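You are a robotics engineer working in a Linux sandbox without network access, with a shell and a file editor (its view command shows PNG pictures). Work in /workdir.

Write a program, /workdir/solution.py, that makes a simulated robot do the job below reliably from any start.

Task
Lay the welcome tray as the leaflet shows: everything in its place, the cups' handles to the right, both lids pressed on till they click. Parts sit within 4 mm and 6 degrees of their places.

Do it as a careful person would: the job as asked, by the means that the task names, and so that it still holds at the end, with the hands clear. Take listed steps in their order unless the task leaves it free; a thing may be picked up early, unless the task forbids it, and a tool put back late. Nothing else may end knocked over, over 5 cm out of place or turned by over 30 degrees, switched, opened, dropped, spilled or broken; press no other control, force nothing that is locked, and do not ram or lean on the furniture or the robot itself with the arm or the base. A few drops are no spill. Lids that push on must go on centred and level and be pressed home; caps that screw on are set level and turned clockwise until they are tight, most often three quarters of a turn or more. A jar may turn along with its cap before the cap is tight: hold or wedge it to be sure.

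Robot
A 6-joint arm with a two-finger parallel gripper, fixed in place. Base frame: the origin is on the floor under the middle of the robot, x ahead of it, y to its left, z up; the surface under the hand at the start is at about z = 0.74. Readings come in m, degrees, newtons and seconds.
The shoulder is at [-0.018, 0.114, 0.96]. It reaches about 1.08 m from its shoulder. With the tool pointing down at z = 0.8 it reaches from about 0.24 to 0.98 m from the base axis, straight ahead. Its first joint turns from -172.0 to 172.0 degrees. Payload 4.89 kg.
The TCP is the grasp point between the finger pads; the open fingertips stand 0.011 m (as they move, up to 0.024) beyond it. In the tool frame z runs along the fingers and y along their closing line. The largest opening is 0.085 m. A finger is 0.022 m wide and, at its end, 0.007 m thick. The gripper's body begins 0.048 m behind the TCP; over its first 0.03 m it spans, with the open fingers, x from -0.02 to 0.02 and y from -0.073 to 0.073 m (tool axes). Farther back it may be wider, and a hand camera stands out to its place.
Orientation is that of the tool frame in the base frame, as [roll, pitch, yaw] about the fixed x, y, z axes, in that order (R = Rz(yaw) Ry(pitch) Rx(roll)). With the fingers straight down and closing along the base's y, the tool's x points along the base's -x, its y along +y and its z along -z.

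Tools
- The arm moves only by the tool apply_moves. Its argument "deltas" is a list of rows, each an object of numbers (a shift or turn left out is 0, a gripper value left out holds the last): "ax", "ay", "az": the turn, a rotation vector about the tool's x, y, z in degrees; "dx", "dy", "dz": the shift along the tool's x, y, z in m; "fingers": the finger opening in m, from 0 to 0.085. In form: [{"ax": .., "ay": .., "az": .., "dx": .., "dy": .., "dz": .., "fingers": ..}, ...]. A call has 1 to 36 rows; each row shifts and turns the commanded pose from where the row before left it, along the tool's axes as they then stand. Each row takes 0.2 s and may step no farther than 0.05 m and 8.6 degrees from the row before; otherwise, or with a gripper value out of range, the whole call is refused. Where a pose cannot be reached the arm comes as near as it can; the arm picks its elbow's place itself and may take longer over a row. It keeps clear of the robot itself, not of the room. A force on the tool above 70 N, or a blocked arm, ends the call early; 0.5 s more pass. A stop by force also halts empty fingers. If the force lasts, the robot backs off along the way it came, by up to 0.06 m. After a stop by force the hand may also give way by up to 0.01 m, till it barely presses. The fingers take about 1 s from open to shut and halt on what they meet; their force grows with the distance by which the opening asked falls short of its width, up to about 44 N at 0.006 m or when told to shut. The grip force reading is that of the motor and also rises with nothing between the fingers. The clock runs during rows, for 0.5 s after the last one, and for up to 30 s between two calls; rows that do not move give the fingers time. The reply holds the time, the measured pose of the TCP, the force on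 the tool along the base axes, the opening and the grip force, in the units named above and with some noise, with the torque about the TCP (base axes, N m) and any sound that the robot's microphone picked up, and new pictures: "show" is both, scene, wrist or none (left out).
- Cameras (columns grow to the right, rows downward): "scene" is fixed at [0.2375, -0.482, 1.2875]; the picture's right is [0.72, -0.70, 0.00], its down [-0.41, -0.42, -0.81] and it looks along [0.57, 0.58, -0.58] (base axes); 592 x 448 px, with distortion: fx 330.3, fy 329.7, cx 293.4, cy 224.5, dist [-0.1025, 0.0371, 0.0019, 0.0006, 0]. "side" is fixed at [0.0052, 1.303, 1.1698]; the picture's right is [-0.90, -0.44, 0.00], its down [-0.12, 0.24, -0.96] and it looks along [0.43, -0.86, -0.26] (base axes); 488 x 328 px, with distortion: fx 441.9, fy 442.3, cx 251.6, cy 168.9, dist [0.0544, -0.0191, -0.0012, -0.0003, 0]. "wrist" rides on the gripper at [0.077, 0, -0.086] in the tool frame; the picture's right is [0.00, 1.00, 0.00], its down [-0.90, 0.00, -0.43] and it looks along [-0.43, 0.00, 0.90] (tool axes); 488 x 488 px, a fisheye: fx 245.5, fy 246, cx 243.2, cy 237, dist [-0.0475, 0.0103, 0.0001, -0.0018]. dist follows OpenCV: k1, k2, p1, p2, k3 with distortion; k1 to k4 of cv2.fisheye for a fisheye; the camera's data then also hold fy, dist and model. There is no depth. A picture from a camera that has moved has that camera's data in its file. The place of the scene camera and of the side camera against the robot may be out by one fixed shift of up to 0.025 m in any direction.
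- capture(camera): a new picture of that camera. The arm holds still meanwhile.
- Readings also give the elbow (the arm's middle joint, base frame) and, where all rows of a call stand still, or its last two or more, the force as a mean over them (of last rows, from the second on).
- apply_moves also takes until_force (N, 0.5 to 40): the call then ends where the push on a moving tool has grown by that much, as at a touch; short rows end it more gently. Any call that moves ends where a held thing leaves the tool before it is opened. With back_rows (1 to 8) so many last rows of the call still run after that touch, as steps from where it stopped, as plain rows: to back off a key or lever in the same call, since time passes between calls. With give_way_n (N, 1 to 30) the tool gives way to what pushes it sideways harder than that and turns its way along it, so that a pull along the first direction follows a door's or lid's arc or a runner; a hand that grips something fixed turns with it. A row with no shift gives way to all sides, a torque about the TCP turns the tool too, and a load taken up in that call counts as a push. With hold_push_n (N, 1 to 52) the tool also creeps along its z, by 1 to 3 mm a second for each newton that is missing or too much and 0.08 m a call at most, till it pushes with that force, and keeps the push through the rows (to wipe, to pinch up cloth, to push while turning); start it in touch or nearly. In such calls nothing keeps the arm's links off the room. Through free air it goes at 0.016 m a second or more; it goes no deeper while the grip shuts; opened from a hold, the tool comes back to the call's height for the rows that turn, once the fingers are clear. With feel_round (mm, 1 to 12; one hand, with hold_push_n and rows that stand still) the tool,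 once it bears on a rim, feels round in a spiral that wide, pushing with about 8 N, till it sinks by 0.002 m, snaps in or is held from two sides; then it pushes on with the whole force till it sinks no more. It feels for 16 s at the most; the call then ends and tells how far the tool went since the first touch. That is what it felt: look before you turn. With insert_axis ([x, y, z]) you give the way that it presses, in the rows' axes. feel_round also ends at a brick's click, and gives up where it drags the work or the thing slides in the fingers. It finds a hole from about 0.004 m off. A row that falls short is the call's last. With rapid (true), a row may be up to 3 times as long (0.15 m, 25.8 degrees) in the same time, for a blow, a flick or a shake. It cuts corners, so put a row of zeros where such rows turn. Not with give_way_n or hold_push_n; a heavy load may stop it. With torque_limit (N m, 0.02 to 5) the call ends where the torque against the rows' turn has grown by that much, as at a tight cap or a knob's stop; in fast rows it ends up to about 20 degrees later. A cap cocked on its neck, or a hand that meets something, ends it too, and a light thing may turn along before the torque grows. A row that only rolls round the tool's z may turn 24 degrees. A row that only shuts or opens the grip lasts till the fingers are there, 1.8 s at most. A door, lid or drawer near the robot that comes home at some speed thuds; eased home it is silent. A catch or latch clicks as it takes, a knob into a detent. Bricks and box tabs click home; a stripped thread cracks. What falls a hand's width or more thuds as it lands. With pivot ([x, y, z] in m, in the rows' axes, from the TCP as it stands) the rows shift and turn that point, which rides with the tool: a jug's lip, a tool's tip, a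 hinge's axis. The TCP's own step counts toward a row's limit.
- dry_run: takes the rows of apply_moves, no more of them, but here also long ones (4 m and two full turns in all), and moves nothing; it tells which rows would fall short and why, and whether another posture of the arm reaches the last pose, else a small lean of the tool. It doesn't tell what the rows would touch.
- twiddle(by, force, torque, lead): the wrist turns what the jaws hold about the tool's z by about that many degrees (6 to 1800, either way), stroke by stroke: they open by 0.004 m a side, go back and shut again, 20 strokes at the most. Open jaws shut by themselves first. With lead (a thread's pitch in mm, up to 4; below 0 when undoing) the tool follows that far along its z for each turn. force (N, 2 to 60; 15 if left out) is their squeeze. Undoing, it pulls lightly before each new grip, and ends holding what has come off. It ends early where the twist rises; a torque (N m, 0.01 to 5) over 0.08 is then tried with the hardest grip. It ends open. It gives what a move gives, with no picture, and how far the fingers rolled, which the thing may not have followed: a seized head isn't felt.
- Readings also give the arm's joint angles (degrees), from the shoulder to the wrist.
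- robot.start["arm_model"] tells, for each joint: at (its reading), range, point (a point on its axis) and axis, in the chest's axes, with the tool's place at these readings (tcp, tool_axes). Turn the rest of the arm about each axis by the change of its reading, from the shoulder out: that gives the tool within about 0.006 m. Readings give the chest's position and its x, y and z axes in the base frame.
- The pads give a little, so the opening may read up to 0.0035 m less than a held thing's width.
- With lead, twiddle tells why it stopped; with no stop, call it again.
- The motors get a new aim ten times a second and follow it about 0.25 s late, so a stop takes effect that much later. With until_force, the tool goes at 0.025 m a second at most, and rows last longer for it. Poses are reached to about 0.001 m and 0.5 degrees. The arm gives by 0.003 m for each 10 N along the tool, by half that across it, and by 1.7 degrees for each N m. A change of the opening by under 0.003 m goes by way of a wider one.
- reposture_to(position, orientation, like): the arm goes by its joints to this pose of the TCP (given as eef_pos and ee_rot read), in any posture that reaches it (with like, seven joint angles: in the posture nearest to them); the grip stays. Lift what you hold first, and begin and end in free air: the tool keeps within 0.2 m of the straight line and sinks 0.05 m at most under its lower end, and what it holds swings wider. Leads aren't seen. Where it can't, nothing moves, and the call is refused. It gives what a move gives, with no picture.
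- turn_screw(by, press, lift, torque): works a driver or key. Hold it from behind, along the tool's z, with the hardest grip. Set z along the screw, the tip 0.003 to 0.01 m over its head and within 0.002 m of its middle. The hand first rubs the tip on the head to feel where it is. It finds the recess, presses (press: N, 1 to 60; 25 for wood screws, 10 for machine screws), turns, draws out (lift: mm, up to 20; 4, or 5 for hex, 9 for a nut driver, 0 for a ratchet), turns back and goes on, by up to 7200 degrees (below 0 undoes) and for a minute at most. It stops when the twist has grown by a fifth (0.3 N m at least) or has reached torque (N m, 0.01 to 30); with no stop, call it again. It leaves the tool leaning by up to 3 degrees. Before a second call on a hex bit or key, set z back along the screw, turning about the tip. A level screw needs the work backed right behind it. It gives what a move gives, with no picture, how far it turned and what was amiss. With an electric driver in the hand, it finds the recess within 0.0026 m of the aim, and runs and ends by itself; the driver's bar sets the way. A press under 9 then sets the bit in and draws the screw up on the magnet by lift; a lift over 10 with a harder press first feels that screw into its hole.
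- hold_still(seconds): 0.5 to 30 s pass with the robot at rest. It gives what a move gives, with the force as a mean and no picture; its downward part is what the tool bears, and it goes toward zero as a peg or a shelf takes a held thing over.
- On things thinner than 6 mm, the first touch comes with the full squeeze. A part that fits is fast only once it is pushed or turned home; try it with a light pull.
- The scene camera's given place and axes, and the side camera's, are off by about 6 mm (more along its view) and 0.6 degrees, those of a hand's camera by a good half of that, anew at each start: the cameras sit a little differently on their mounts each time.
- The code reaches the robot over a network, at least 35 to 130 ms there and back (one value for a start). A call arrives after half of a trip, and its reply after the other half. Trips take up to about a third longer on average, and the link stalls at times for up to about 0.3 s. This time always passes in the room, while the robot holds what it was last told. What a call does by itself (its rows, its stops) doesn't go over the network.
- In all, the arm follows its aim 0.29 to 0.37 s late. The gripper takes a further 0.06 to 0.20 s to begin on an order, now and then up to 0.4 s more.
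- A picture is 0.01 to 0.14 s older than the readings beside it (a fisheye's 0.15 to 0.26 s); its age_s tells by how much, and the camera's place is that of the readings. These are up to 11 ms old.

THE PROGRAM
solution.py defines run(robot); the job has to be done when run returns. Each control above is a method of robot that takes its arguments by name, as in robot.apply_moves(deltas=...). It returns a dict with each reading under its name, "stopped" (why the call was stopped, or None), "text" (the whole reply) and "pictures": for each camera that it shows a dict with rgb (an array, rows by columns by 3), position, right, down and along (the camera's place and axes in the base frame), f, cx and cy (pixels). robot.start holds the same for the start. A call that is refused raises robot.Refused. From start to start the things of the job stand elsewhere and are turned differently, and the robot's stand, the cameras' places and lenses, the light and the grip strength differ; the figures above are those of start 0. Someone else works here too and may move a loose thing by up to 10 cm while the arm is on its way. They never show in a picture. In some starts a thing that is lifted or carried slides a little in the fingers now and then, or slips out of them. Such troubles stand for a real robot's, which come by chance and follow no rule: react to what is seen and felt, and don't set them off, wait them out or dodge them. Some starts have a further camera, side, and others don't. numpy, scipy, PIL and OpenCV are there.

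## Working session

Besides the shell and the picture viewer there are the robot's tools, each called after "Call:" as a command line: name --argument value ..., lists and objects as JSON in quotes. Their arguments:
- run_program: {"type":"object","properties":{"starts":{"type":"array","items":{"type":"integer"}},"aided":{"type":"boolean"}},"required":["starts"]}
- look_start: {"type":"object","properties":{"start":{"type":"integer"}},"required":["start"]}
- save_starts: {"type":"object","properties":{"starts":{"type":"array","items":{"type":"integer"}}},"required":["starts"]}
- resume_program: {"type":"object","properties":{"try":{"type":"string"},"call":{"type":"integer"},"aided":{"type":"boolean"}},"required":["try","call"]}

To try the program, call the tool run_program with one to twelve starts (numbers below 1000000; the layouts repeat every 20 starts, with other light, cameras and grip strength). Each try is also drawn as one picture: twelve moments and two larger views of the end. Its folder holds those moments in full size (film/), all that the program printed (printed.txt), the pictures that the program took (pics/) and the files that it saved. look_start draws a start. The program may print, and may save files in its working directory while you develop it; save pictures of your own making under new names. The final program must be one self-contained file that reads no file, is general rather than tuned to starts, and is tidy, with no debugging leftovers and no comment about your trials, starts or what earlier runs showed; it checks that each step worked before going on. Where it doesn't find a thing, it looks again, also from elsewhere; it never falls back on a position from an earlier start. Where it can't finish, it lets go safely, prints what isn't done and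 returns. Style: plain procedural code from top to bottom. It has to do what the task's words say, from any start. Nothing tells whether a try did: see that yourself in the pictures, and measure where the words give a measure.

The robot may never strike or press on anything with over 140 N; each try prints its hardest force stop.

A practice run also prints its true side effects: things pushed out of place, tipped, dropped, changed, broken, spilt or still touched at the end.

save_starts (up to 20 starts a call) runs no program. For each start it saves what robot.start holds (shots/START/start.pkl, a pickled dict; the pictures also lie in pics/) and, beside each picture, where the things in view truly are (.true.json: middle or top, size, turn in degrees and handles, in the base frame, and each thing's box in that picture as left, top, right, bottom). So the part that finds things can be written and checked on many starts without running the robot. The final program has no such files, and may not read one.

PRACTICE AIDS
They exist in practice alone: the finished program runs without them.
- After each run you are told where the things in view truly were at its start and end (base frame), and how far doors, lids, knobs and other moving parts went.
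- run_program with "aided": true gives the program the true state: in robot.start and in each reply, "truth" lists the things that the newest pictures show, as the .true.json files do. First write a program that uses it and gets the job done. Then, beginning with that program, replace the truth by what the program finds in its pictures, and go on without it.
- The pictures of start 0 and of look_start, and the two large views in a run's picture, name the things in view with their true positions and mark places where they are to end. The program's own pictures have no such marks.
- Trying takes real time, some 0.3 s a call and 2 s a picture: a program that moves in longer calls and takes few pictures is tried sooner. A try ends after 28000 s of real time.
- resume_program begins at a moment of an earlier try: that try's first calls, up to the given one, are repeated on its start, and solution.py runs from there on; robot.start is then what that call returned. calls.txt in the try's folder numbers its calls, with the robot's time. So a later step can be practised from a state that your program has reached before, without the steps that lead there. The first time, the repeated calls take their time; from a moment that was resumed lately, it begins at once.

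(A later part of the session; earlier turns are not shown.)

```bash
cd /workdir && cat src/c_vision.py src/d_find.py
```

```text
# ---------------------------------------------------------------- pictures

# Colours against the table's: middle and spread of log(red / green), log(blue / green), log(brightness).
COLOURS = {
    "mat": [((-0.035, 0.115, -1.2), (0.04, 0.05, 0.35))],
    "walnut": [((0.15, -0.02, -1.1), (0.06, 0.09, 0.4))],
    "wood": [((0.18, -0.24, -0.5), (0.045, 0.07, 0.3))],
    "brown": [((0.2, -0.15, -1.05), (0.05, 0.065, 0.35)), ((0.125, 0.0, -0.68), (0.045, 0.045, 0.25))],
    "coffee": [((0.2, -0.14, -1.2), (0.07, 0.08, 0.45)), ((0.07, -0.05, -0.8), (0.025, 0.04, 0.35)),
               ((0.33, -0.22, -1.5), (0.05, 0.07, 0.4))],
    "red": [((0.85, 0.0, -0.8), (0.25, 0.08, 0.4))],
    "green": [((-0.5, -0.34, -0.75), (0.17, 0.1, 0.4))],
    "yellow": [((0.15, -1.1, -0.45), (0.06, 0.25, 0.4))],
    "white": [((-0.015, 0.06, -0.2), (0.025, 0.04, 0.25)), ((-0.04, 0.16, 0.1), (0.04, 0.05, 0.25))],
    "blue": [((-0.25, 0.44, -0.3), (0.1, 0.12, 0.3)), ((-0.55, 0.66, -0.5), (0.15, 0.12, 0.3)),
             ((-0.2, 0.34, -0.9), (0.09, 0.1, 0.4))],
    "teal": [((-0.35, 0.07, -0.65), (0.14, 0.06, 0.35))],
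    "glaze": [((-0.08, 0.08, -0.6), (0.04, 0.04, 0.4))],
    "steel": [((-0.045, 0.09, -0.3), (0.025, 0.04, 0.35))]}


def project(view, points):
    """Pixels of base frame points in the hand's fisheye picture."""
    seen = (points - view["eye"]) @ view["axes"].T
    off = np.hypot(seen[..., 0], seen[..., 1]) + 1e-12
    angle = np.arctan2(off, seen[..., 2])
    k, squared = view["dist"], np.minimum(angle, 1.3) ** 2
    scale = angle * (1 + squared * (k[0] + squared * (k[1] + squared * (k[2] + squared * k[3])))) / off
    return seen[..., :2] * scale[..., None] * view["focal"] + view["centre"]


def pixel_slopes(view, points):
    """Pixels of the points, and their change per m along x, y and z."""
    pixels = project(view, points[:, None] + np.vstack([np.zeros(3), 1e-5 * np.eye(3)]))
    return pixels[:, 0], (pixels[:, 1:] - pixels[:, :1]) / 1e-5


def sample(image, pixels, smooth=cv2.INTER_LINEAR):
    """Values of an image at a two-dimensional array of pixels."""
    return cv2.remap(image, pixels.astype(np.float32), None, smooth)


def mount_view(view, mount):
    """Place the view's camera, given the error of its mount (a pose in the camera's own axes)."""
    camera = view["given"] @ mount
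    view["eye"], view["axes"] = camera[:3, 3], camera[:3, :3].T


def make_view(picture, tool, opening, mount):
    """The hand camera's picture with its place, and a mask of the pixels that the hand leaves free."""
    view = dict(given=tool @ CAMERA, rgb=picture["rgb"].astype(np.float32), dist=picture["dist"], maps={},
                focal=np.array([picture["f"], picture["fy"]]), centre=np.array([picture["cx"], picture["cy"]]))
    mount_view(view, mount)
    height, width = view["rgb"].shape[:2]
    free = np.zeros((height, width), np.uint8)
    cv2.circle(free, (width // 2, height // 2), int(0.47 * min(height, width)), 1, -1)
    for _, pose, half in hand_solids(opening):
        corners = np.stack(np.meshgrid(*[np.linspace(-h, h, 3) for h in half]), -1).reshape(-1, 3)
        outline = cv2.convexHull(np.round(project(view, apply(tool @ pose, corners))).astype(np.int32))
        cv2.fillConvexPoly(free, outline, 0)
    free[int(0.8 * height):] = 0
    view["free"] = cv2.erode(free, np.ones((3, 3))).astype(np.float32)
    return view


def table_colour(views):
    """The commonest bright colour where the table is."""
    spots = np.stack(np.meshgrid(np.arange(0.45, 0.9, 0.01), np.arange(-0.7, 0.7, 0.01), [TABLE]), -1)[:, :, 0]
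    colours = []
    for view in views:
        pixels = project(view, spots)
        colours.append(sample(view["rgb"], pixels)[sample(view["free"], pixels) > 0.99])
    colours = np.vstack(colours)
    colours = colours[colours[:, 1] > np.median(colours[:, 1])]
    warmth = np.log(colours[:, 1] / (colours[:, 2] + 1))
    return np.median(colours[warmth > np.percentile(warmth, 30)], axis=0)


def grain_of(tones):
    """Direction (as a doubled angle) and clearness of the edge at each pixel."""
    level = cv2.GaussianBlur(tones[..., 0], (0, 0), 2.0) + 0.15
    dx, dy = (cv2.Sobel(tones, cv2.CV_32F, *order, scale=1 / 8) / level[..., None] for order in ((1, 0), (0, 1)))
    tensor = np.dstack([(dx * dx - dy * dy).sum(2), 2 * (dx * dy).sum(2), (dx * dx + dy * dy).sum(2)])
    tensor = cv2.GaussianBlur(tensor, (0, 0), 0.7)
    return tensor[..., :2] / (tensor[..., 2:] + 0.025 ** 2)


def doubled(normals):
    return np.c_[normals[:, 0] ** 2 - normals[:, 1] ** 2, 2 * normals[:, 0] * normals[:, 1]]


def develop(view, table):
    """Add the pictures that the searches work on: colour against the table's, and edges."""
    rgb = view["rgb"] / table.astype(np.float32)
    red, green, blue = cv2.split(cv2.GaussianBlur(rgb, (0, 0), 0.6))
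    light = (red + green + blue) / 3
    view["tint"] = np.log(np.dstack([(red + 0.03) / (green + 0.03), (blue + 0.03) / (green + 0.03), light + 0.03]))
    view["tones"] = np.dstack([light, 1.5 * (red - green), 1.5 * (green - blue)])
    view["hue"] = 2 * (red * 1.08 - blue * 0.8)
    view["grain"] = grain_of(view["tones"])
    view["busy"] = np.minimum(1, 4 * cv2.GaussianBlur(np.linalg.norm(view["grain"], axis=2), (0, 0), 6))
    return view


def colour_map(view, colour):
    """How well each pixel fits the colour, from 0 to 1."""
    if colour not in view["maps"]:
        best = 0
        for middle, spread in COLOURS[colour]:
            best = np.maximum(best, 1 / (1 + (((view["tint"] - np.float32(middle)) / np.float32(spread)) ** 2).sum(2) ** 2 / 25))
        view["maps"][colour] = best
    return view["maps"][colour]


# ---------------------------------------------------------------- fitting a shape to its edges

def outline(thing, eye):
    """The thing's edges that face the eye, in the base frame."""
    local_eye = apply(inverse(thing["pose"]), eye)
    edges = [thing["shape"]["edges"]]
    for a, b, *radii in thing["shape"]["rods"]:
        axis, flare = unit(b - a), (radii[-1] - radii[0]) / np.linalg.norm(b - a)
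        along = (local_eye - a) @ axis
        towards = local_eye - a - along * axis
        inside = (radii[0] + flare * along) / np.linalg.norm(towards)
        for side in (-1, 1) if abs(inside) < 0.9 else ():
            out = inside * unit(towards) + side * np.sqrt(1 - inside ** 2) * np.cross(axis, unit(towards))
            edges.append(line(a + radii[0] * out, b + radii[-1] * out))
    edges = np.vstack(edges)
    edges = moved_edges(thing["pose"], edges[((local_eye - edges[:, :3]) * edges[:, 8:]).sum(1) >= 0])
    return edges[~hidden(solids_of([thing], "hides"), edges[:, :3], eye)]


def in_sight(view, points, others):
    if not len(points):
        return np.zeros(0, bool)
    return (sample(view["free"], project(view, points)[None])[0] > 0.99) & ~hidden(others, points, view["eye"], 0.002)


def blockers(thing, things, view):
    """The solids of other things that may stand between the thing and the eye."""
    others = [other for other in things if other is not thing]
    ray = view["eye"] - thing["pose"][:3, 3]
    places = np.reshape([other["pose"][:3, 3] for other in others], (-1, 3)) - thing["pose"][:3, 3]
    gaps = np.linalg.norm(places - np.clip(places @ ray / (ray @ ray), 0, 1)[:, None] * ray, axis=1)
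    return solids_of([other for other, gap in zip(others, gaps) if gap < thing["shape"]["size"] + other["shape"]["size"]])


def edges_in_view(thing, view, others, most=1000):
    """Points, marks, pixels, pixel slopes and picture normals of the edges that show."""
    edges = outline(thing, view["eye"])
    edges = edges[in_sight(view, edges[:, :3], others)]
    edges = edges[::len(edges) // most + 1]
    pixels, slopes = pixel_slopes(view, edges[:, :3])
    along = unit(np.einsum("ni,nij->nj", edges[:, 3:6], slopes))
    return edges, pixels, slopes, np.c_[along[:, 1], -along[:, 0]]


def edge_misses(thing, view, others, reach):
    """For each edge point: its place, its pixels across the edge per m, the miss in pixels, a weight."""
    edges, pixels, slopes, normals = edges_in_view(thing, view, others)
    if not len(edges):
        return np.zeros((0, 3)), np.zeros((0, 3)), np.zeros(0), np.zeros(0)
    steps = np.arange(-reach - 2, reach + 2.01, 0.25)
    strip = pixels[:, None] + steps[:, None] * normals[:, None]
    along = np.c_[-normals[:, 1], normals[:, 0]][:, None]
    tones, hue = (sum(sample(view[key], strip + k * along, cv2.INTER_CUBIC) for k in (-1, 0, 1)) / 3 for key in ("tones", "hue"))
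    rise = np.where(edges[:, 7:8] > 0, np.abs(hue[:, 4:] - hue[:, :-4]), np.linalg.norm(tones[:, 4:] - tones[:, :-4], axis=2))
    steps = steps[2:-2]
    strength = rise / (tones[..., 0].mean(1, keepdims=True) + 0.15)
    is_peak = np.zeros(rise.shape, bool)
    is_peak[:, 2:-2] = (rise[:, 2:-2] >= rise[:, 1:-3]) & (rise[:, 2:-2] > rise[:, 3:-1])
    merit = is_peak * sample(view["free"], strip)[:, 2:-2] * strength / (strength + 0.08) * np.exp(-0.5 * (steps / reach) ** 2)
    rows, best = np.arange(len(edges)), np.clip(merit.argmax(1), 2, len(steps) - 3)
    before, peak, after = (rise[rows, best + k] for k in (-2, 0, 2))
    miss = steps[best] + np.clip(0.25 * (after - before) / np.maximum(2 * peak - before - after, 1e-6), -0.4, 0.4)
    clear = (merit.max(1) > 0) * strength[rows, best] ** 2 / (strength[rows, best] ** 2 + 0.04 ** 2)
    return edges[:, :3], np.einsum("nij,nj->ni", slopes, normals), miss, clear * edges[:, 6]


def twist_rows(points, slopes, pivot):
    """How the misses change with a twist of the points in the pivot's frame."""
    return np.c_[slopes @ pivot[:3, :3], np.cross(points - pivot[:3, 3], slopes) @ pivot[:3, :3]]


def robust_step(rows, misses, weights, spread, so_far, tolerance):
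    """The least squares step that heeds misses within the tolerance and the expected spread."""
    step = np.zeros(rows.shape[1])
    for _ in range(6):
        heed = weights / (1 + ((misses - rows @ step) / tolerance) ** 2)
        step = np.linalg.solve((rows.T * heed) @ rows + np.diag(spread ** -2.0), (rows.T * heed) @ misses - so_far / spread ** 2)
    return step


def spread_of(x=0.0, y=0.0, z=0.0, about_x=0.0, about_y=0.0, about_z=0.0):
    return np.maximum(np.r_[x, y, z, np.radians([about_x, about_y, about_z])], 1e-7)


def fit(thing, views, things, spread, pivot=None, reaches=(4, 3, 2, 1.5)):
    """Move the thing onto its edges in the views, within the spread about the pivot."""
    pivot = shift(*thing["pose"][:3, 3]) if pivot is None else pivot
    start, twist = thing["pose"], np.zeros(6)
    others = [blockers(thing, things, view) for view in views]
    for reach in reaches:
        found = [edge_misses(thing, view, near, reach) for view, near in zip(views, others)]
        points, slopes, misses, weights = (np.concatenate(column) for column in zip(*found))
        twist += robust_step(twist_rows(points, slopes, pivot), misses, weights, spread, twist, reach / 3)
        thing["pose"] = pivot @ from_twist(twist) @ inverse(pivot) @ start


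def upright(thing):
    return tilt_of(thing["pose"]) < 8


def fit_on_table(thing, views, things):
    fit(thing, views, things, spread_of(0.02, 0.02, about_z=10 if thing["shape"]["period"] or not upright(thing) else 0))


def fit_mount(things, views, mount, reaches):
    """Find the error of the camera's mount together with the things' places on the table."""
    spread = np.r_[spread_of(0.01, 0.01, 0.01, 1, 1, 1), np.tile(spread_of(0.02, 0.02, about_z=5), len(things))]
    for reach in reaches:
        pivots, found = [shift(*thing["pose"][:3, 3]) for thing in things], []
        for view in views:
            for index, (thing, pivot) in enumerate(zip(things, pivots), 1):
                points, slopes, misses, weights = edge_misses(thing, view, blockers(thing, things, view), reach)
                rows = np.zeros((len(points), len(spread)))
                rows[:, :6] = -twist_rows(points, slopes, view["given"] @ mount)
                rows[:, 6 * index:6 * index + 6] = twist_rows(points, slopes, pivot)
                found.append((rows, misses, weights))
        rows, misses, weights = (np.concatenate(column) for column in zip(*found))
        so_far = np.r_[to_twist(mount), np.zeros(6 * len(things))]
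        steps = robust_step(rows, misses, weights, spread, so_far, reach / 3).reshape(-1, 6)
        mount = mount @ from_twist(steps[0])
        for thing, pivot, step in zip(things, pivots, steps[1:]):
            thing["pose"] = pivot @ from_twist(step) @ inverse(pivot) @ thing["pose"]
        for view in views:
            mount_view(view, mount)
    return mount


# ---------------------------------------------------------------- finding things

CERTAIN, LIKELY, PRESENT, TRAY_SEEN, ABSENT = 0.66, 0.53, 0.45, 0.4, 0.3


def middle_of(thing):
    return apply(thing["pose"], thing["shape"]["mark"][1])


def centre_of(thing):
    return apply(thing["pose"], thing["shape"]["hull"].mean(0))


def best_views(views, point, count):
    """The views that show the point largest."""
    shown = [view for view in views if in_sight(view, point[None], [])[0]]
    return sorted(shown, key=lambda view: np.linalg.norm(view["eye"] - point))[:count]


def skin_in_view(thing, eye):
    """The thing's points that face the eye, by colour; the colours of its top count only from well above."""
    from_above = unit(apply(inverse(thing["pose"]), eye))[2] > 0.4
    skin = {colour: apply(thing["pose"], points) for colour, points in thing["shape"]["skin"].items()
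            if from_above or colour not in ("blue", "glaze")}
    return {colour: points[~hidden(solids_of([thing], "hides"), points, eye)] for colour, points in skin.items()}


def likeness(thing, views, things, shifts=np.zeros((1, 3)), most=500):
    """How well the views show the thing's edges and colours, from 0 to 1, for each shift of it."""
    edge_sum, edge_count, skin_sum, skin_count = 0.0, 3.0, {}, {}
    for view in views:
        others = blockers(thing, things, view)
        edges, pixels, slopes, normals = edges_in_view(thing, view, others, most)
        if len(edges):
            grain = sample(view["grain"], pixels + np.tensordot(shifts, slopes, (1, 1))).reshape(len(shifts), -1)
            edge_sum += grain @ (doubled(normals) * edges[:, 6:7]).ravel()
            edge_count += edges[:, 6].sum()
        for colour, points in skin_in_view(thing, view["eye"]).items():
            points = points[in_sight(view, points, others)]
            if len(points):
                pixels, slopes = pixel_slopes(view, points[::2 * len(points) // most + 1])
                fits = sample(colour_map(view, colour), pixels + np.tensordot(shifts, slopes, (1, 1)))
                skin_sum[colour] = skin_sum.get(colour, 0) + fits.sum(1)
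                skin_count[colour] = skin_count.get(colour, 0.5) + len(pixels)
    skins = [skin_sum[colour] / skin_count[colour] for colour in skin_sum] or [np.zeros(len(shifts))]
    return np.sqrt(np.maximum(edge_sum / edge_count + 0.05, 0) / 1.05 * np.prod(skins, axis=0) ** (1 / len(skins)))


def likely_spots(colour, height, size, views, middle, span):
    """Where, at that height, the colour and edges come together; the best first."""
    steps = np.arange(-span, span, 0.004)
    spots = np.stack(np.meshgrid(middle[0] + steps, middle[1] + steps, [height]), -1)[:, :, 0]
    total, weight = 0.0, 0.5
    for view in views:
        pixels = project(view, spots)
        seen = sample(view["free"], pixels) * (0.4 / np.linalg.norm(spots - view["eye"], axis=2)) ** 4
        total, weight = total + seen * sample(colour_map(view, colour) * view["busy"], pixels), weight + seen
    likely = cv2.GaussianBlur(total / weight, (0, 0), size / 0.004)
    peaks = (likely == cv2.dilate(likely, np.ones((5, 5)))) & (likely > 0.04)
    return spots[peaks][np.argsort(-likely[peaks])]


def sweep(kind, spot, views, things):
    """The upright thing, turned and shifted to where it best explains the views round the spot."""
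    shape = SHAPES[kind]
    mark = shape["mark"][1] * [1, 1, 0]
    size = np.linalg.norm((shape["hull"] - mark)[:, :2], axis=1).max()
    step, span = np.clip(size / 30, 0.002, 0.005), np.clip(2 * shape["mark"][2], 0.02, 0.07)
    shifts = np.stack(np.meshgrid(*[np.arange(-span, span + step / 2, step)] * 2, [0]), -1).reshape(-1, 3)
    best = -1, None
    for yaw in np.arange(0, max(shape["period"], 1), np.clip(np.degrees(0.006 / size), 4, 12)):
        thing = new_thing(kind, shift(*spot[:2], TABLE) @ turn(Z, yaw) @ shift(*-mark))
        scores = likeness(thing, views, things, shifts, most=70)
        if scores.max() > best[0]:
            best = scores.max(), shift(*shifts[scores.argmax()]) @ thing["pose"]
    return new_thing(kind, best[1])


def overlaps(thing, things):
    """Whether the thing takes up room that another one has."""
    return np.mean(distance_to(solids_of(things), apply(thing["pose"], thing["shape"]["hull"])) < -0.002) > 0.04


def search(kind, views, things, middle, span):
    """The upright thing of that kind that the views show best round the middle, besides the known things."""
    colour, mark, size = SHAPES[kind]["mark"]
    spots = likely_spots(colour, TABLE + mark[2], size, views, middle, span)
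    best = dict(likeness=0.0)
    for spot in spots[distance_to(solids_of(things), spots) > 0.002][:8 if SHAPES[kind]["period"] else 60]:
        near = best_views(views, spot, 3)
        if near and best["likeness"] < CERTAIN:
            thing = sweep(kind, spot, near, things)
            fit_on_table(thing, near, things)
            thing["likeness"] = likeness(thing, near, things)[0]
            if thing["likeness"] > best["likeness"] and not overlaps(thing, things):
                best = thing
    return best


# ---------------------------------------------------------------- finding a thing that has fallen

CELL, LAYER, LAYERS, SPAN = 0.003, 0.004, 8, 0.13


def fuse(views, colours, things, middle, count):
    """Level edges and colours as all the views see them in cells over the table, the known things left out."""
    steps = (np.arange(2 * count) - count + 0.5) * CELL / 2
    layers, solids = [], solids_of(things)
    for height in TABLE + LAYER * np.arange(32):
        cells = np.stack(np.meshgrid(middle[0] + steps, middle[1] + steps, [height]), -1)[:, :, 0]
        total, weight = 0.0, 0.5
        for view in views:
            pixels = project(view, cells)
            seen = sample(view["free"], pixels)[..., None]
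            maps = [grain_of(sample(view["tones"], pixels))] + [sample(colour_map(view, c), pixels) for c in colours]
            total, weight = total + seen * np.dstack(maps), weight + seen
        layer = cv2.resize(total / weight, (count, count), interpolation=cv2.INTER_AREA)
        level = [solid for solid in solids if abs(solid[1][2, 3] - height) < np.abs(solid[1][2, :3]) @ solid[2] + LAYER]
        taken = distance_to(level, cells[::2, ::2].reshape(-1, 3)) < 0.0015
        layers.append(layer * ~taken.reshape(count, count, 1))
    return np.ascontiguousarray(np.moveaxis(layers, 3, 0))


def match(thing, volume, rim):
    """How well the thing, as seen from above, fits the cells at each shift: up, along y and along x."""
    eye, count = shift(*thing["pose"][:2, 3], TABLE + 0.5)[:3, 3], volume.shape[2] - 2 * rim

    def add_up(channel, points, weights):
        total = np.zeros((LAYERS, count, count), np.float32)
        cells = np.round(np.maximum((points - [0, 0, TABLE]) / [CELL, CELL, LAYER] + [rim, rim, 0], 0)).astype(int)
        for (x, y, z), weight in zip(cells, weights.astype(np.float32)):
            total += weight * volume[channel, z:z + LAYERS, y:y + count, x:x + count]
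        return total

    edges = outline(thing, eye)
    edges = edges[::len(edges) // 50 + 1]
    weights = -doubled(edges[:, 3:5]) * edges[:, 6:7]
    weights /= np.linalg.norm(weights, axis=1).sum()
    score = np.maximum(add_up(0, edges[:, :3], weights[:, 0]) + add_up(1, edges[:, :3], weights[:, 1]), 0)
    skin = {colour: points[::len(points) // 16 + 1] for colour, points in skin_in_view(thing, eye).items() if len(points)}
    for colour, points in skin.items():
        channel = 2 + list(thing["shape"]["skin"]).index(colour)
        score *= add_up(channel, points, np.ones(len(points)) / len(points)) ** (1 / len(skin))
    return score


def on_table(thing, pose):
    """The pose moved up or down till the thing touches the table."""
    return shift(z=TABLE - apply(pose, thing["shape"]["hull"])[:, 2].min()) @ pose


def guesses(thing, views, things, middle):
    """For each way of coming to rest, the poses round the middle that match the views best."""
    shape, poses = thing["shape"], []
    jogs = np.stack(np.meshgrid(*[[-0.002, 0, 0.002]] * 3), -1).reshape(-1, 3)
    size = np.linalg.norm(shape["hull"] - shape["hull"].mean(0), axis=1).max()
    rim, half = int(size / CELL) + 2, int(SPAN / CELL)
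    volume = fuse(views, shape["skin"], things, middle, 2 * (half + rim) + 1)
    for rest in [np.eye(4)] + shape["falls"]:
        peaks = []
        for yaw in np.arange(0, max(shape["period"], 1) if rest[2, 2] > 0.99 else 360, min(12, np.degrees(0.006 / size))):
            pose = on_table(thing, turn(Z, yaw) @ rest @ shift(*-shape["hull"].mean(0)))
            scores = match(dict(thing, pose=pose), volume, rim)
            z, y, x = np.unravel_index(scores.argmax(), scores.shape)
            pose = shift(*middle + CELL * np.array([x - half, y - half]), LAYER * z) @ pose
            scores = likeness(dict(thing, pose=pose), views, things, jogs, most=70)
            peaks.append((scores.max(), shift(*jogs[scores.argmax()]) @ pose))
        poses += [pose for _, pose in sorted(peaks, key=lambda peak: -peak[0])[:3]]
    return poses


def share_in_sight(view, thing, things):
    """The share of the thing's near side that the view should show."""
    points = apply(thing["pose"], thing["shape"]["hull"])
    points = points[~hidden(solids_of([thing]), points, view["eye"])]
    return in_sight(view, points, blockers(thing, things, view)).sum() / max(1, len(points))


def settled(thing, pose, views, things, tilt=10):
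    """The thing fitted from the pose, at any height. It counts for less if it floats, sinks in or hardly shows."""
    thing = dict(thing, pose=pose)
    fit(thing, views, things, spread_of(0.01, 0.01, 0.01, tilt, tilt, 10), shift(*centre_of(thing)), (6, 4, 3, 2, 1.5))
    gap = distance_to(solids_of(things) + [TABLE_TOP], apply(thing["pose"], thing["shape"]["hull"])).min()
    shown = sum(share_in_sight(view, thing, things) for view in views)
    thing["likeness"] = likeness(thing, views, things)[0] * min(1, shown / 1.2) - 15 * np.clip(abs(gap) - 0.003, 0, 0.02)
    return thing


def most_like(candidates):
    return max(candidates, key=lambda thing: thing["likeness"])


def bowl_opens_up(spoon, views, things):
    """What a hollow bowl mirrors seems to float over it; what its back mirrors seems to lie under it."""
    patch = np.vstack([ring(0, 0.04, 0.0045, radius, 0.001, stretch=1.4)[:, :3] for radius in np.arange(1, 12) / 1000])
    patch, agreement = apply(spoon["pose"], patch), {}
    views = [view for view in views if in_sight(view, patch, solids_of(things)).mean() > 0.7]
    for height in np.r_[-12:-1, 2:13] / 1000 if len(views) > 1 else []:
        shades = np.array([sample(view["tones"], project(view, patch[None] + height * Z))[0, :, 0] for view in views])
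        agreement[height] = np.linalg.norm(unit(shades - shades.mean(1, keepdims=True)).sum(0))
    return max(agreement, key=agreement.get, default=1) > 0


def search_fallen(thing, views, things, middle):
    """The thing in whatever pose the views show it best round the middle."""
    things = [other for other in things if np.linalg.norm(other["pose"][:2, 3] - middle) < 0.4]
    poses = [thing["pose"], thing["home"]] + guesses(thing, views, things, middle)
    best = most_like(settled(thing, pose, views, things) for pose in poses)
    for _ in range(2):
        pivot = shift(*centre_of(best))
        jogs = [turn(axis, sign * 10) for axis in (X, Y) for sign in (-1, 1)] + [shift(z=-0.006), shift(z=0.006)]
        poses = [pivot @ jog @ inverse(pivot) @ best["pose"] for jog in jogs]
        poses += [best["pose"] @ turn(Z, angle) for angle in range(20, 360, 20) if thing["kind"] == "cup"]
        best = most_like([best] + [settled(thing, pose, views, things) for pose in poses])
    if thing["kind"] == "spoon" and abs(best["pose"][2, 2]) > 0.4:
        if bowl_opens_up(best, views, things) != (best["pose"][2, 2] > 0):
            best["pose"] = best["pose"] @ shift(z=0.009) @ turn(Y, 180)
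    best["pose"] = nearest_twin(best, thing["home"])
    return squared_up(best, views, things) if tilt_of(best["pose"]) < 20 else best


def squared_up(thing, views, things):
    """The nearly upright thing set quite upright, and on the table if close to it, unless the views gainsay that."""
    pivot, up = shift(*centre_of(thing)), thing["pose"][:3, 2]
    pose = pivot @ turn(unit(np.cross(up, Z)), angle_between(up, Z)) @ inverse(pivot) @ thing["pose"]
    upright = settled(thing, pose, views, things, tilt=0)
    if abs(upright["pose"][2, 3] - TABLE) < 0.002:
        upright["pose"] = on_table(upright, upright["pose"])
    return upright if upright["likeness"] > thing["likeness"] - 0.04 else thing
```

```bash
cd /workdir && cat src/e_arm.py src/f_survey.py
```

```text
# ---------------------------------------------------------------- the arm

SHOULDER = np.array([0.06, 0.0, 0.96])
WIDE = 0.085


class Setback(Exception):
    """A step did not go as it should."""


def raised(pose, height):
    return shift(z=height) @ pose


def wrist_of(position, axis):
    """The wrist's centre, and the sideways and inward directions of the arm there."""
    centre = position - 0.242 * axis
    out = centre - SHOULDER
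    swing = np.arctan2(out[1], out[0]) - np.arcsin(min(1.0, 0.1333 / np.hypot(out[0], out[1])))
    side = np.array([-np.sin(swing), np.cos(swing), 0.0])
    return centre, side, unit(np.cross(side, axis))


def roll_of(pose):
    """The angle of the last joint."""
    inward = wrist_of(pose[:3, 3], pose[:3, 2])[2]
    return np.degrees(np.arctan2(-inward @ pose[:3, 1], inward @ pose[:3, 0]))


def reachable(pose, slack=0.0):
    centre, side, inward = wrist_of(pose[:3, 3], pose[:3, 2])
    stretch = np.linalg.norm(centre + 0.0997 * inward - 0.1333 * side - SHOULDER)
    return (0.16 - slack < stretch < 0.797 + slack and np.hypot(*(centre - SHOULDER)[:2]) > 0.21 - slack
            and abs(roll_of(pose)) < 160 + 1000 * slack)


def pose_between(a, b, share):
    """A pose on the straight way from a to b, on which the last joint keeps within its range."""
    position, axis = a[:3, 3] + share * (b - a)[:3, 3], unit(a[:3, 2] + share * (b - a)[:3, 2])
    inward = wrist_of(position, axis)[2]
    pose = shift(*position)
    pose[:3, :3] = np.c_[inward, np.cross(axis, inward), axis]
    return pose @ turn(Z, (1 - share) * roll_of(a) + share * roll_of(b))


def poses_along(stops, pace):
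    """Poses through the stops, at most the pace apart and turned by at most 8 degrees from one to the next."""
    poses = [stops[0]]
    for a, b in zip(stops, stops[1:]):
        count, excess = 0, 2.0
        while excess > 1:
            count = max(count + 1, int(count * excess))
            leg = [a] + [pose_between(a, b, (k + 1) / count) for k in range(count)]
            steps = np.array([to_twist(inverse(p) @ q) for p, q in zip(leg, leg[1:])])
            excess = max(np.linalg.norm(steps[:, :3], axis=1).max() / pace, np.linalg.norm(steps[:, 3:], axis=1).max() / 0.14)
        poses += leg[1:]
    return poses


def take_reading(job, reply):
    job["reading"] = reply
    job["tool"] = shift(*reply["eef_pos"])
    job["tool"][:3, :3] = Rotation.from_euler("xyz", reply["ee_rot"], degrees=True).as_matrix()
    sounds = " ".join(line for line in reply["text"].splitlines() if line.startswith("heard"))
    job["heard"] = job["heard"] or "snap" in sounds or "click" in sounds
    if job["held"]:
        job["held"]["pose"] = job["tool"] @ job["in hand"]
        if reply["opening"] < job["grip"] - 0.003 or "left the tool" in (reply["stopped"] or ""):
            job["held"]["lost"], job["held"] = True, None
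            raise Setback("it slipped out of the fingers")


def send(job, rows, **options):
    """Run the rows; True if they ran to their end."""
    for first in range(0, len(rows), 36):
        take_reading(job, job["robot"].apply_moves(deltas=rows[first:first + 36], **options))
        if job["reading"]["stopped"]:
            return False
    return True


def move(job, stops, pace=0.04, **options):
    """Take the tool through the stops; True if nothing stopped it."""
    poses = poses_along([job["tool"]] + stops, pace)
    steps = [to_twist(inverse(a) @ b) for a, b in zip(poses, poses[1:])]
    rows = [dict(zip(("dx", "dy", "dz", "ax", "ay", "az"), np.r_[step[:3], np.degrees(step[3:])].tolist())) for step in steps]
    return send(job, rows, **options)


def set_fingers(job, opening):
    send(job, [{"fingers": float(np.clip(opening, 0, WIDE))}, {"dz": 0.0}])


def look(job):
    """A picture from the hand at rest."""
    send(job, [{"dz": 0.0}] * 2, show="wrist")
    view = make_view(job["reading"]["pictures"]["wrist"], job["tool"], job["reading"]["opening"], job["mount"])
    return view if job["table"] is None else develop(view, job["table"])


# ---------------------------------------------------------------- keeping clear

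def all_but(job, things):
    return [thing for thing in job["things"] if not any(thing is other for other in things)]


def obstacles(job, but=()):
    """The solids of the table, of the wall behind the leaflet and of the things."""
    things = all_but(job, but)
    walls = [box(thing["pose"][0, 3] + 0.68, 0, 0, 2, 0.5, 2) for thing in things if thing["kind"] == "leaflet"]
    return solids_of(things) + walls + [TABLE_TOP]


def clearance(poses, balls, solids):
    """The smallest gap between the solids and the wrist or the balls, which ride with the tool, at the poses."""
    centres, radii = [], []
    for pose in poses:
        centre, side, inward = wrist_of(pose[:3, 3], pose[:3, 2])
        centres += [apply(pose, balls[:, :3]), centre + 0.0997 * inward - np.outer([0, 0.07, 0.14], side)]
        radii += [balls[:, 3], np.full(3, 0.06)]
    centres, radii = np.vstack(centres), np.concatenate(radii)
    low, high = (centres - radii[:, None]).min(0), (centres + radii[:, None]).max(0)
    near = [solid for solid in solids
            if np.linalg.norm(solid[1][:3, 3] - np.clip(solid[1][:3, 3], low, high)) < np.linalg.norm(solid[2]) + 0.03]
    return (distance_to(near, centres) - radii).min()


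def loose_things(job):
    return [thing for thing in job["things"] if thing["shape"]["holds"] and not thing["base"] and thing is not job["held"]]


def haunts(job):
    """Drums that cover wherever the loose things may have been moved to unseen."""
    drums = []
    for thing in loose_things(job):
        top = min(apply(thing["pose"], thing["shape"]["hull"])[:, 2].max(), TABLE + 0.09)
        drums.append((True, shift(*thing["pose"][:2, 3], TABLE), np.array([0.15, 0.15, top - TABLE])))
    return drums


def travel(job, goal):
    """Go up, across and down to the goal by the lowest way that keeps clear of everything."""
    start, held = job["tool"], job["held"]
    balls = hand_balls(job["reading"]["opening"])
    if held:
        hull = apply(job["in hand"], held["shape"]["hull"])
        balls = np.vstack([balls, np.c_[hull, np.zeros(len(hull))]])
    solids = obstacles(job, [held]) + haunts(job)
    lowest = max(min(start[2, 3], goal[2, 3]), 0 if held else TABLE + 0.12)
    ways = [(rise + 0.5 * inward, rise, inward) for rise in np.arange(0, 0.32, 0.01) for inward in (0, 0.1, 0.2, 0.3)]
    for _, rise, inward in sorted(ways):
        ends = [raised(pose, max(0, lowest + rise - pose[2, 3])) for pose in (start, goal)]
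        detour = [shift(-inward) @ pose_between(*ends, 0.5)] if inward else []
        across = poses_along(ends[:1] + detour + ends[1:], 0.02)
        if all(reachable(pose, 0.008) for pose in across) and clearance(across, balls, solids) > 0.015:
            for stops in (ends[:1], detour + ends[1:], [goal]):
                if np.abs(stops[-1] - job["tool"]).max() > 0.004 and not move(job, stops, 0.025 if held else 0.04):
                    raise Setback(job["reading"]["stopped"])
            if np.linalg.norm((job["tool"] - goal)[:3, 3]) > 0.006:
                raise Setback("the arm fell short")
            return
    raise Setback("there is no clear way")


def look_at(job, spot, height, yaw=0.0):
    """A picture of the spot on the table from that height, as steeply as the arm's reach and the room allow."""
    for lean in range(0, 50, 8):
        for facing in (yaw, heading(np.array(spot[:2]) - SHOULDER[:2])):
            eye = shift(*spot[:2], TABLE + height) @ turn(Z, facing) @ shift(-height * np.tan(np.radians(5 + lean)))
            pose = eye @ DOWN @ turn(Y, -lean) @ shift(*-CAMERA[:3, 3])
            if reachable(pose) and clearance([pose], hand_balls(WIDE), obstacles(job)) > 0.02:
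                travel(job, pose)
                return [look(job)]
    return []


# ---------------------------------------------------------------- taking stock

STOCK = (["red pack", "green pack", "yellow pack", "cup", "cup", "coffee canister", "sugar canister"] + 4 * ["milk"]
         + ["rack", "lid", "lid", "divider stand", "spoon stand"])


def find_tray(job):
    """Look along the table till the tray shows; gives the pictures taken."""
    views = []
    for row in ([(0.5, 0.4), (0.5, 0.0), (0.5, -0.4)], [(0.55, -0.75), (0.55, -0.2), (0.55, 0.2), (0.55, 0.75)]):
        for spot in row if job["tool"][1, 3] > 0 else row[::-1]:
            views += look_at(job, spot, 0.39)
        job["table"] = table_colour(views)
        views = [develop(view, job["table"]) for view in views]
        tray = search("tray", views, [], (0.6, 0.0), 0.8)
        if tray["likeness"] > PRESENT:
            job["things"].append(tray)
            job["tray"] = tray
            return views
    raise Setback("the tray was not found")


def take_stock(job):
    """Find the tray, the camera's true mount and all the things."""
    views = find_tray(job)
    middle, things = job["tray"]["pose"][:2, 3].copy(), job["things"]
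    for offset, height, yaw in (((0, 0.1), 0.3, -90), ((-0.04, 0), 0.22, 0), ((0, -0.1), 0.3, 90), ((0.05, 0), 0.39, 0)):
        views += look_at(job, middle + offset, height, yaw)
    job["mount"] = fit_mount(things, views, job["mount"], (7, 5, 3, 2, 1.5))
    leaflet = search("leaflet", views, things, middle + (0.33, 0), 0.25)
    if leaflet["likeness"] > 0.4:
        things.append(leaflet)
    missing = list(STOCK)
    for tour in ([(-0.08, -0.4), (0.18, -0.4), (0.18, 0.42), (-0.08, 0.42)],
                 [(-0.15, 0.55), (0.05, 0.3), (0.3, 0.5), (-0.15, 0), (0.3, -0.5), (0.05, -0.3), (-0.15, -0.55)]):
        for offset in tour if missing else []:
            views += look_at(job, middle + offset, 0.33 if leaflet["likeness"] > 0.4 else 0.39)
        for kind in list(missing):
            thing = search(kind, views, things, middle, 0.7)
            if thing["likeness"] > LIKELY:
                things.append(thing)
                missing.remove(kind)
    job["mount"] = fit_mount(things, views, job["mount"], (3, 2, 1.5))
    places = [thing["pose"][:2, 3] for thing in things if thing["kind"] != "leaflet"]
    job["area"] = np.min(places, axis=0), np.max(places, axis=0)
    for stand in list(things):
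        things += [new_thing(stand["kind"].split()[0], stand["pose"] @ slot) for slot in stand["shape"].get("slots", [])]
    for kind in missing:
        kinds = 2 * kind.split()[:1] if "stand" in kind else [kind]
        things += [new_thing(kind, shift(*middle), lost=True) for kind in kinds]


def table_spots(job, spacing, margin):
    """A grid over the area that the things stood on, widened by the margin."""
    spans = [np.linspace(low - margin, high + margin, int((high - low + 2 * margin) / spacing) + 2)
             for low, high in zip(*job["area"])]
    return np.stack(np.meshgrid(*spans), -1).reshape(-1, 2)
```

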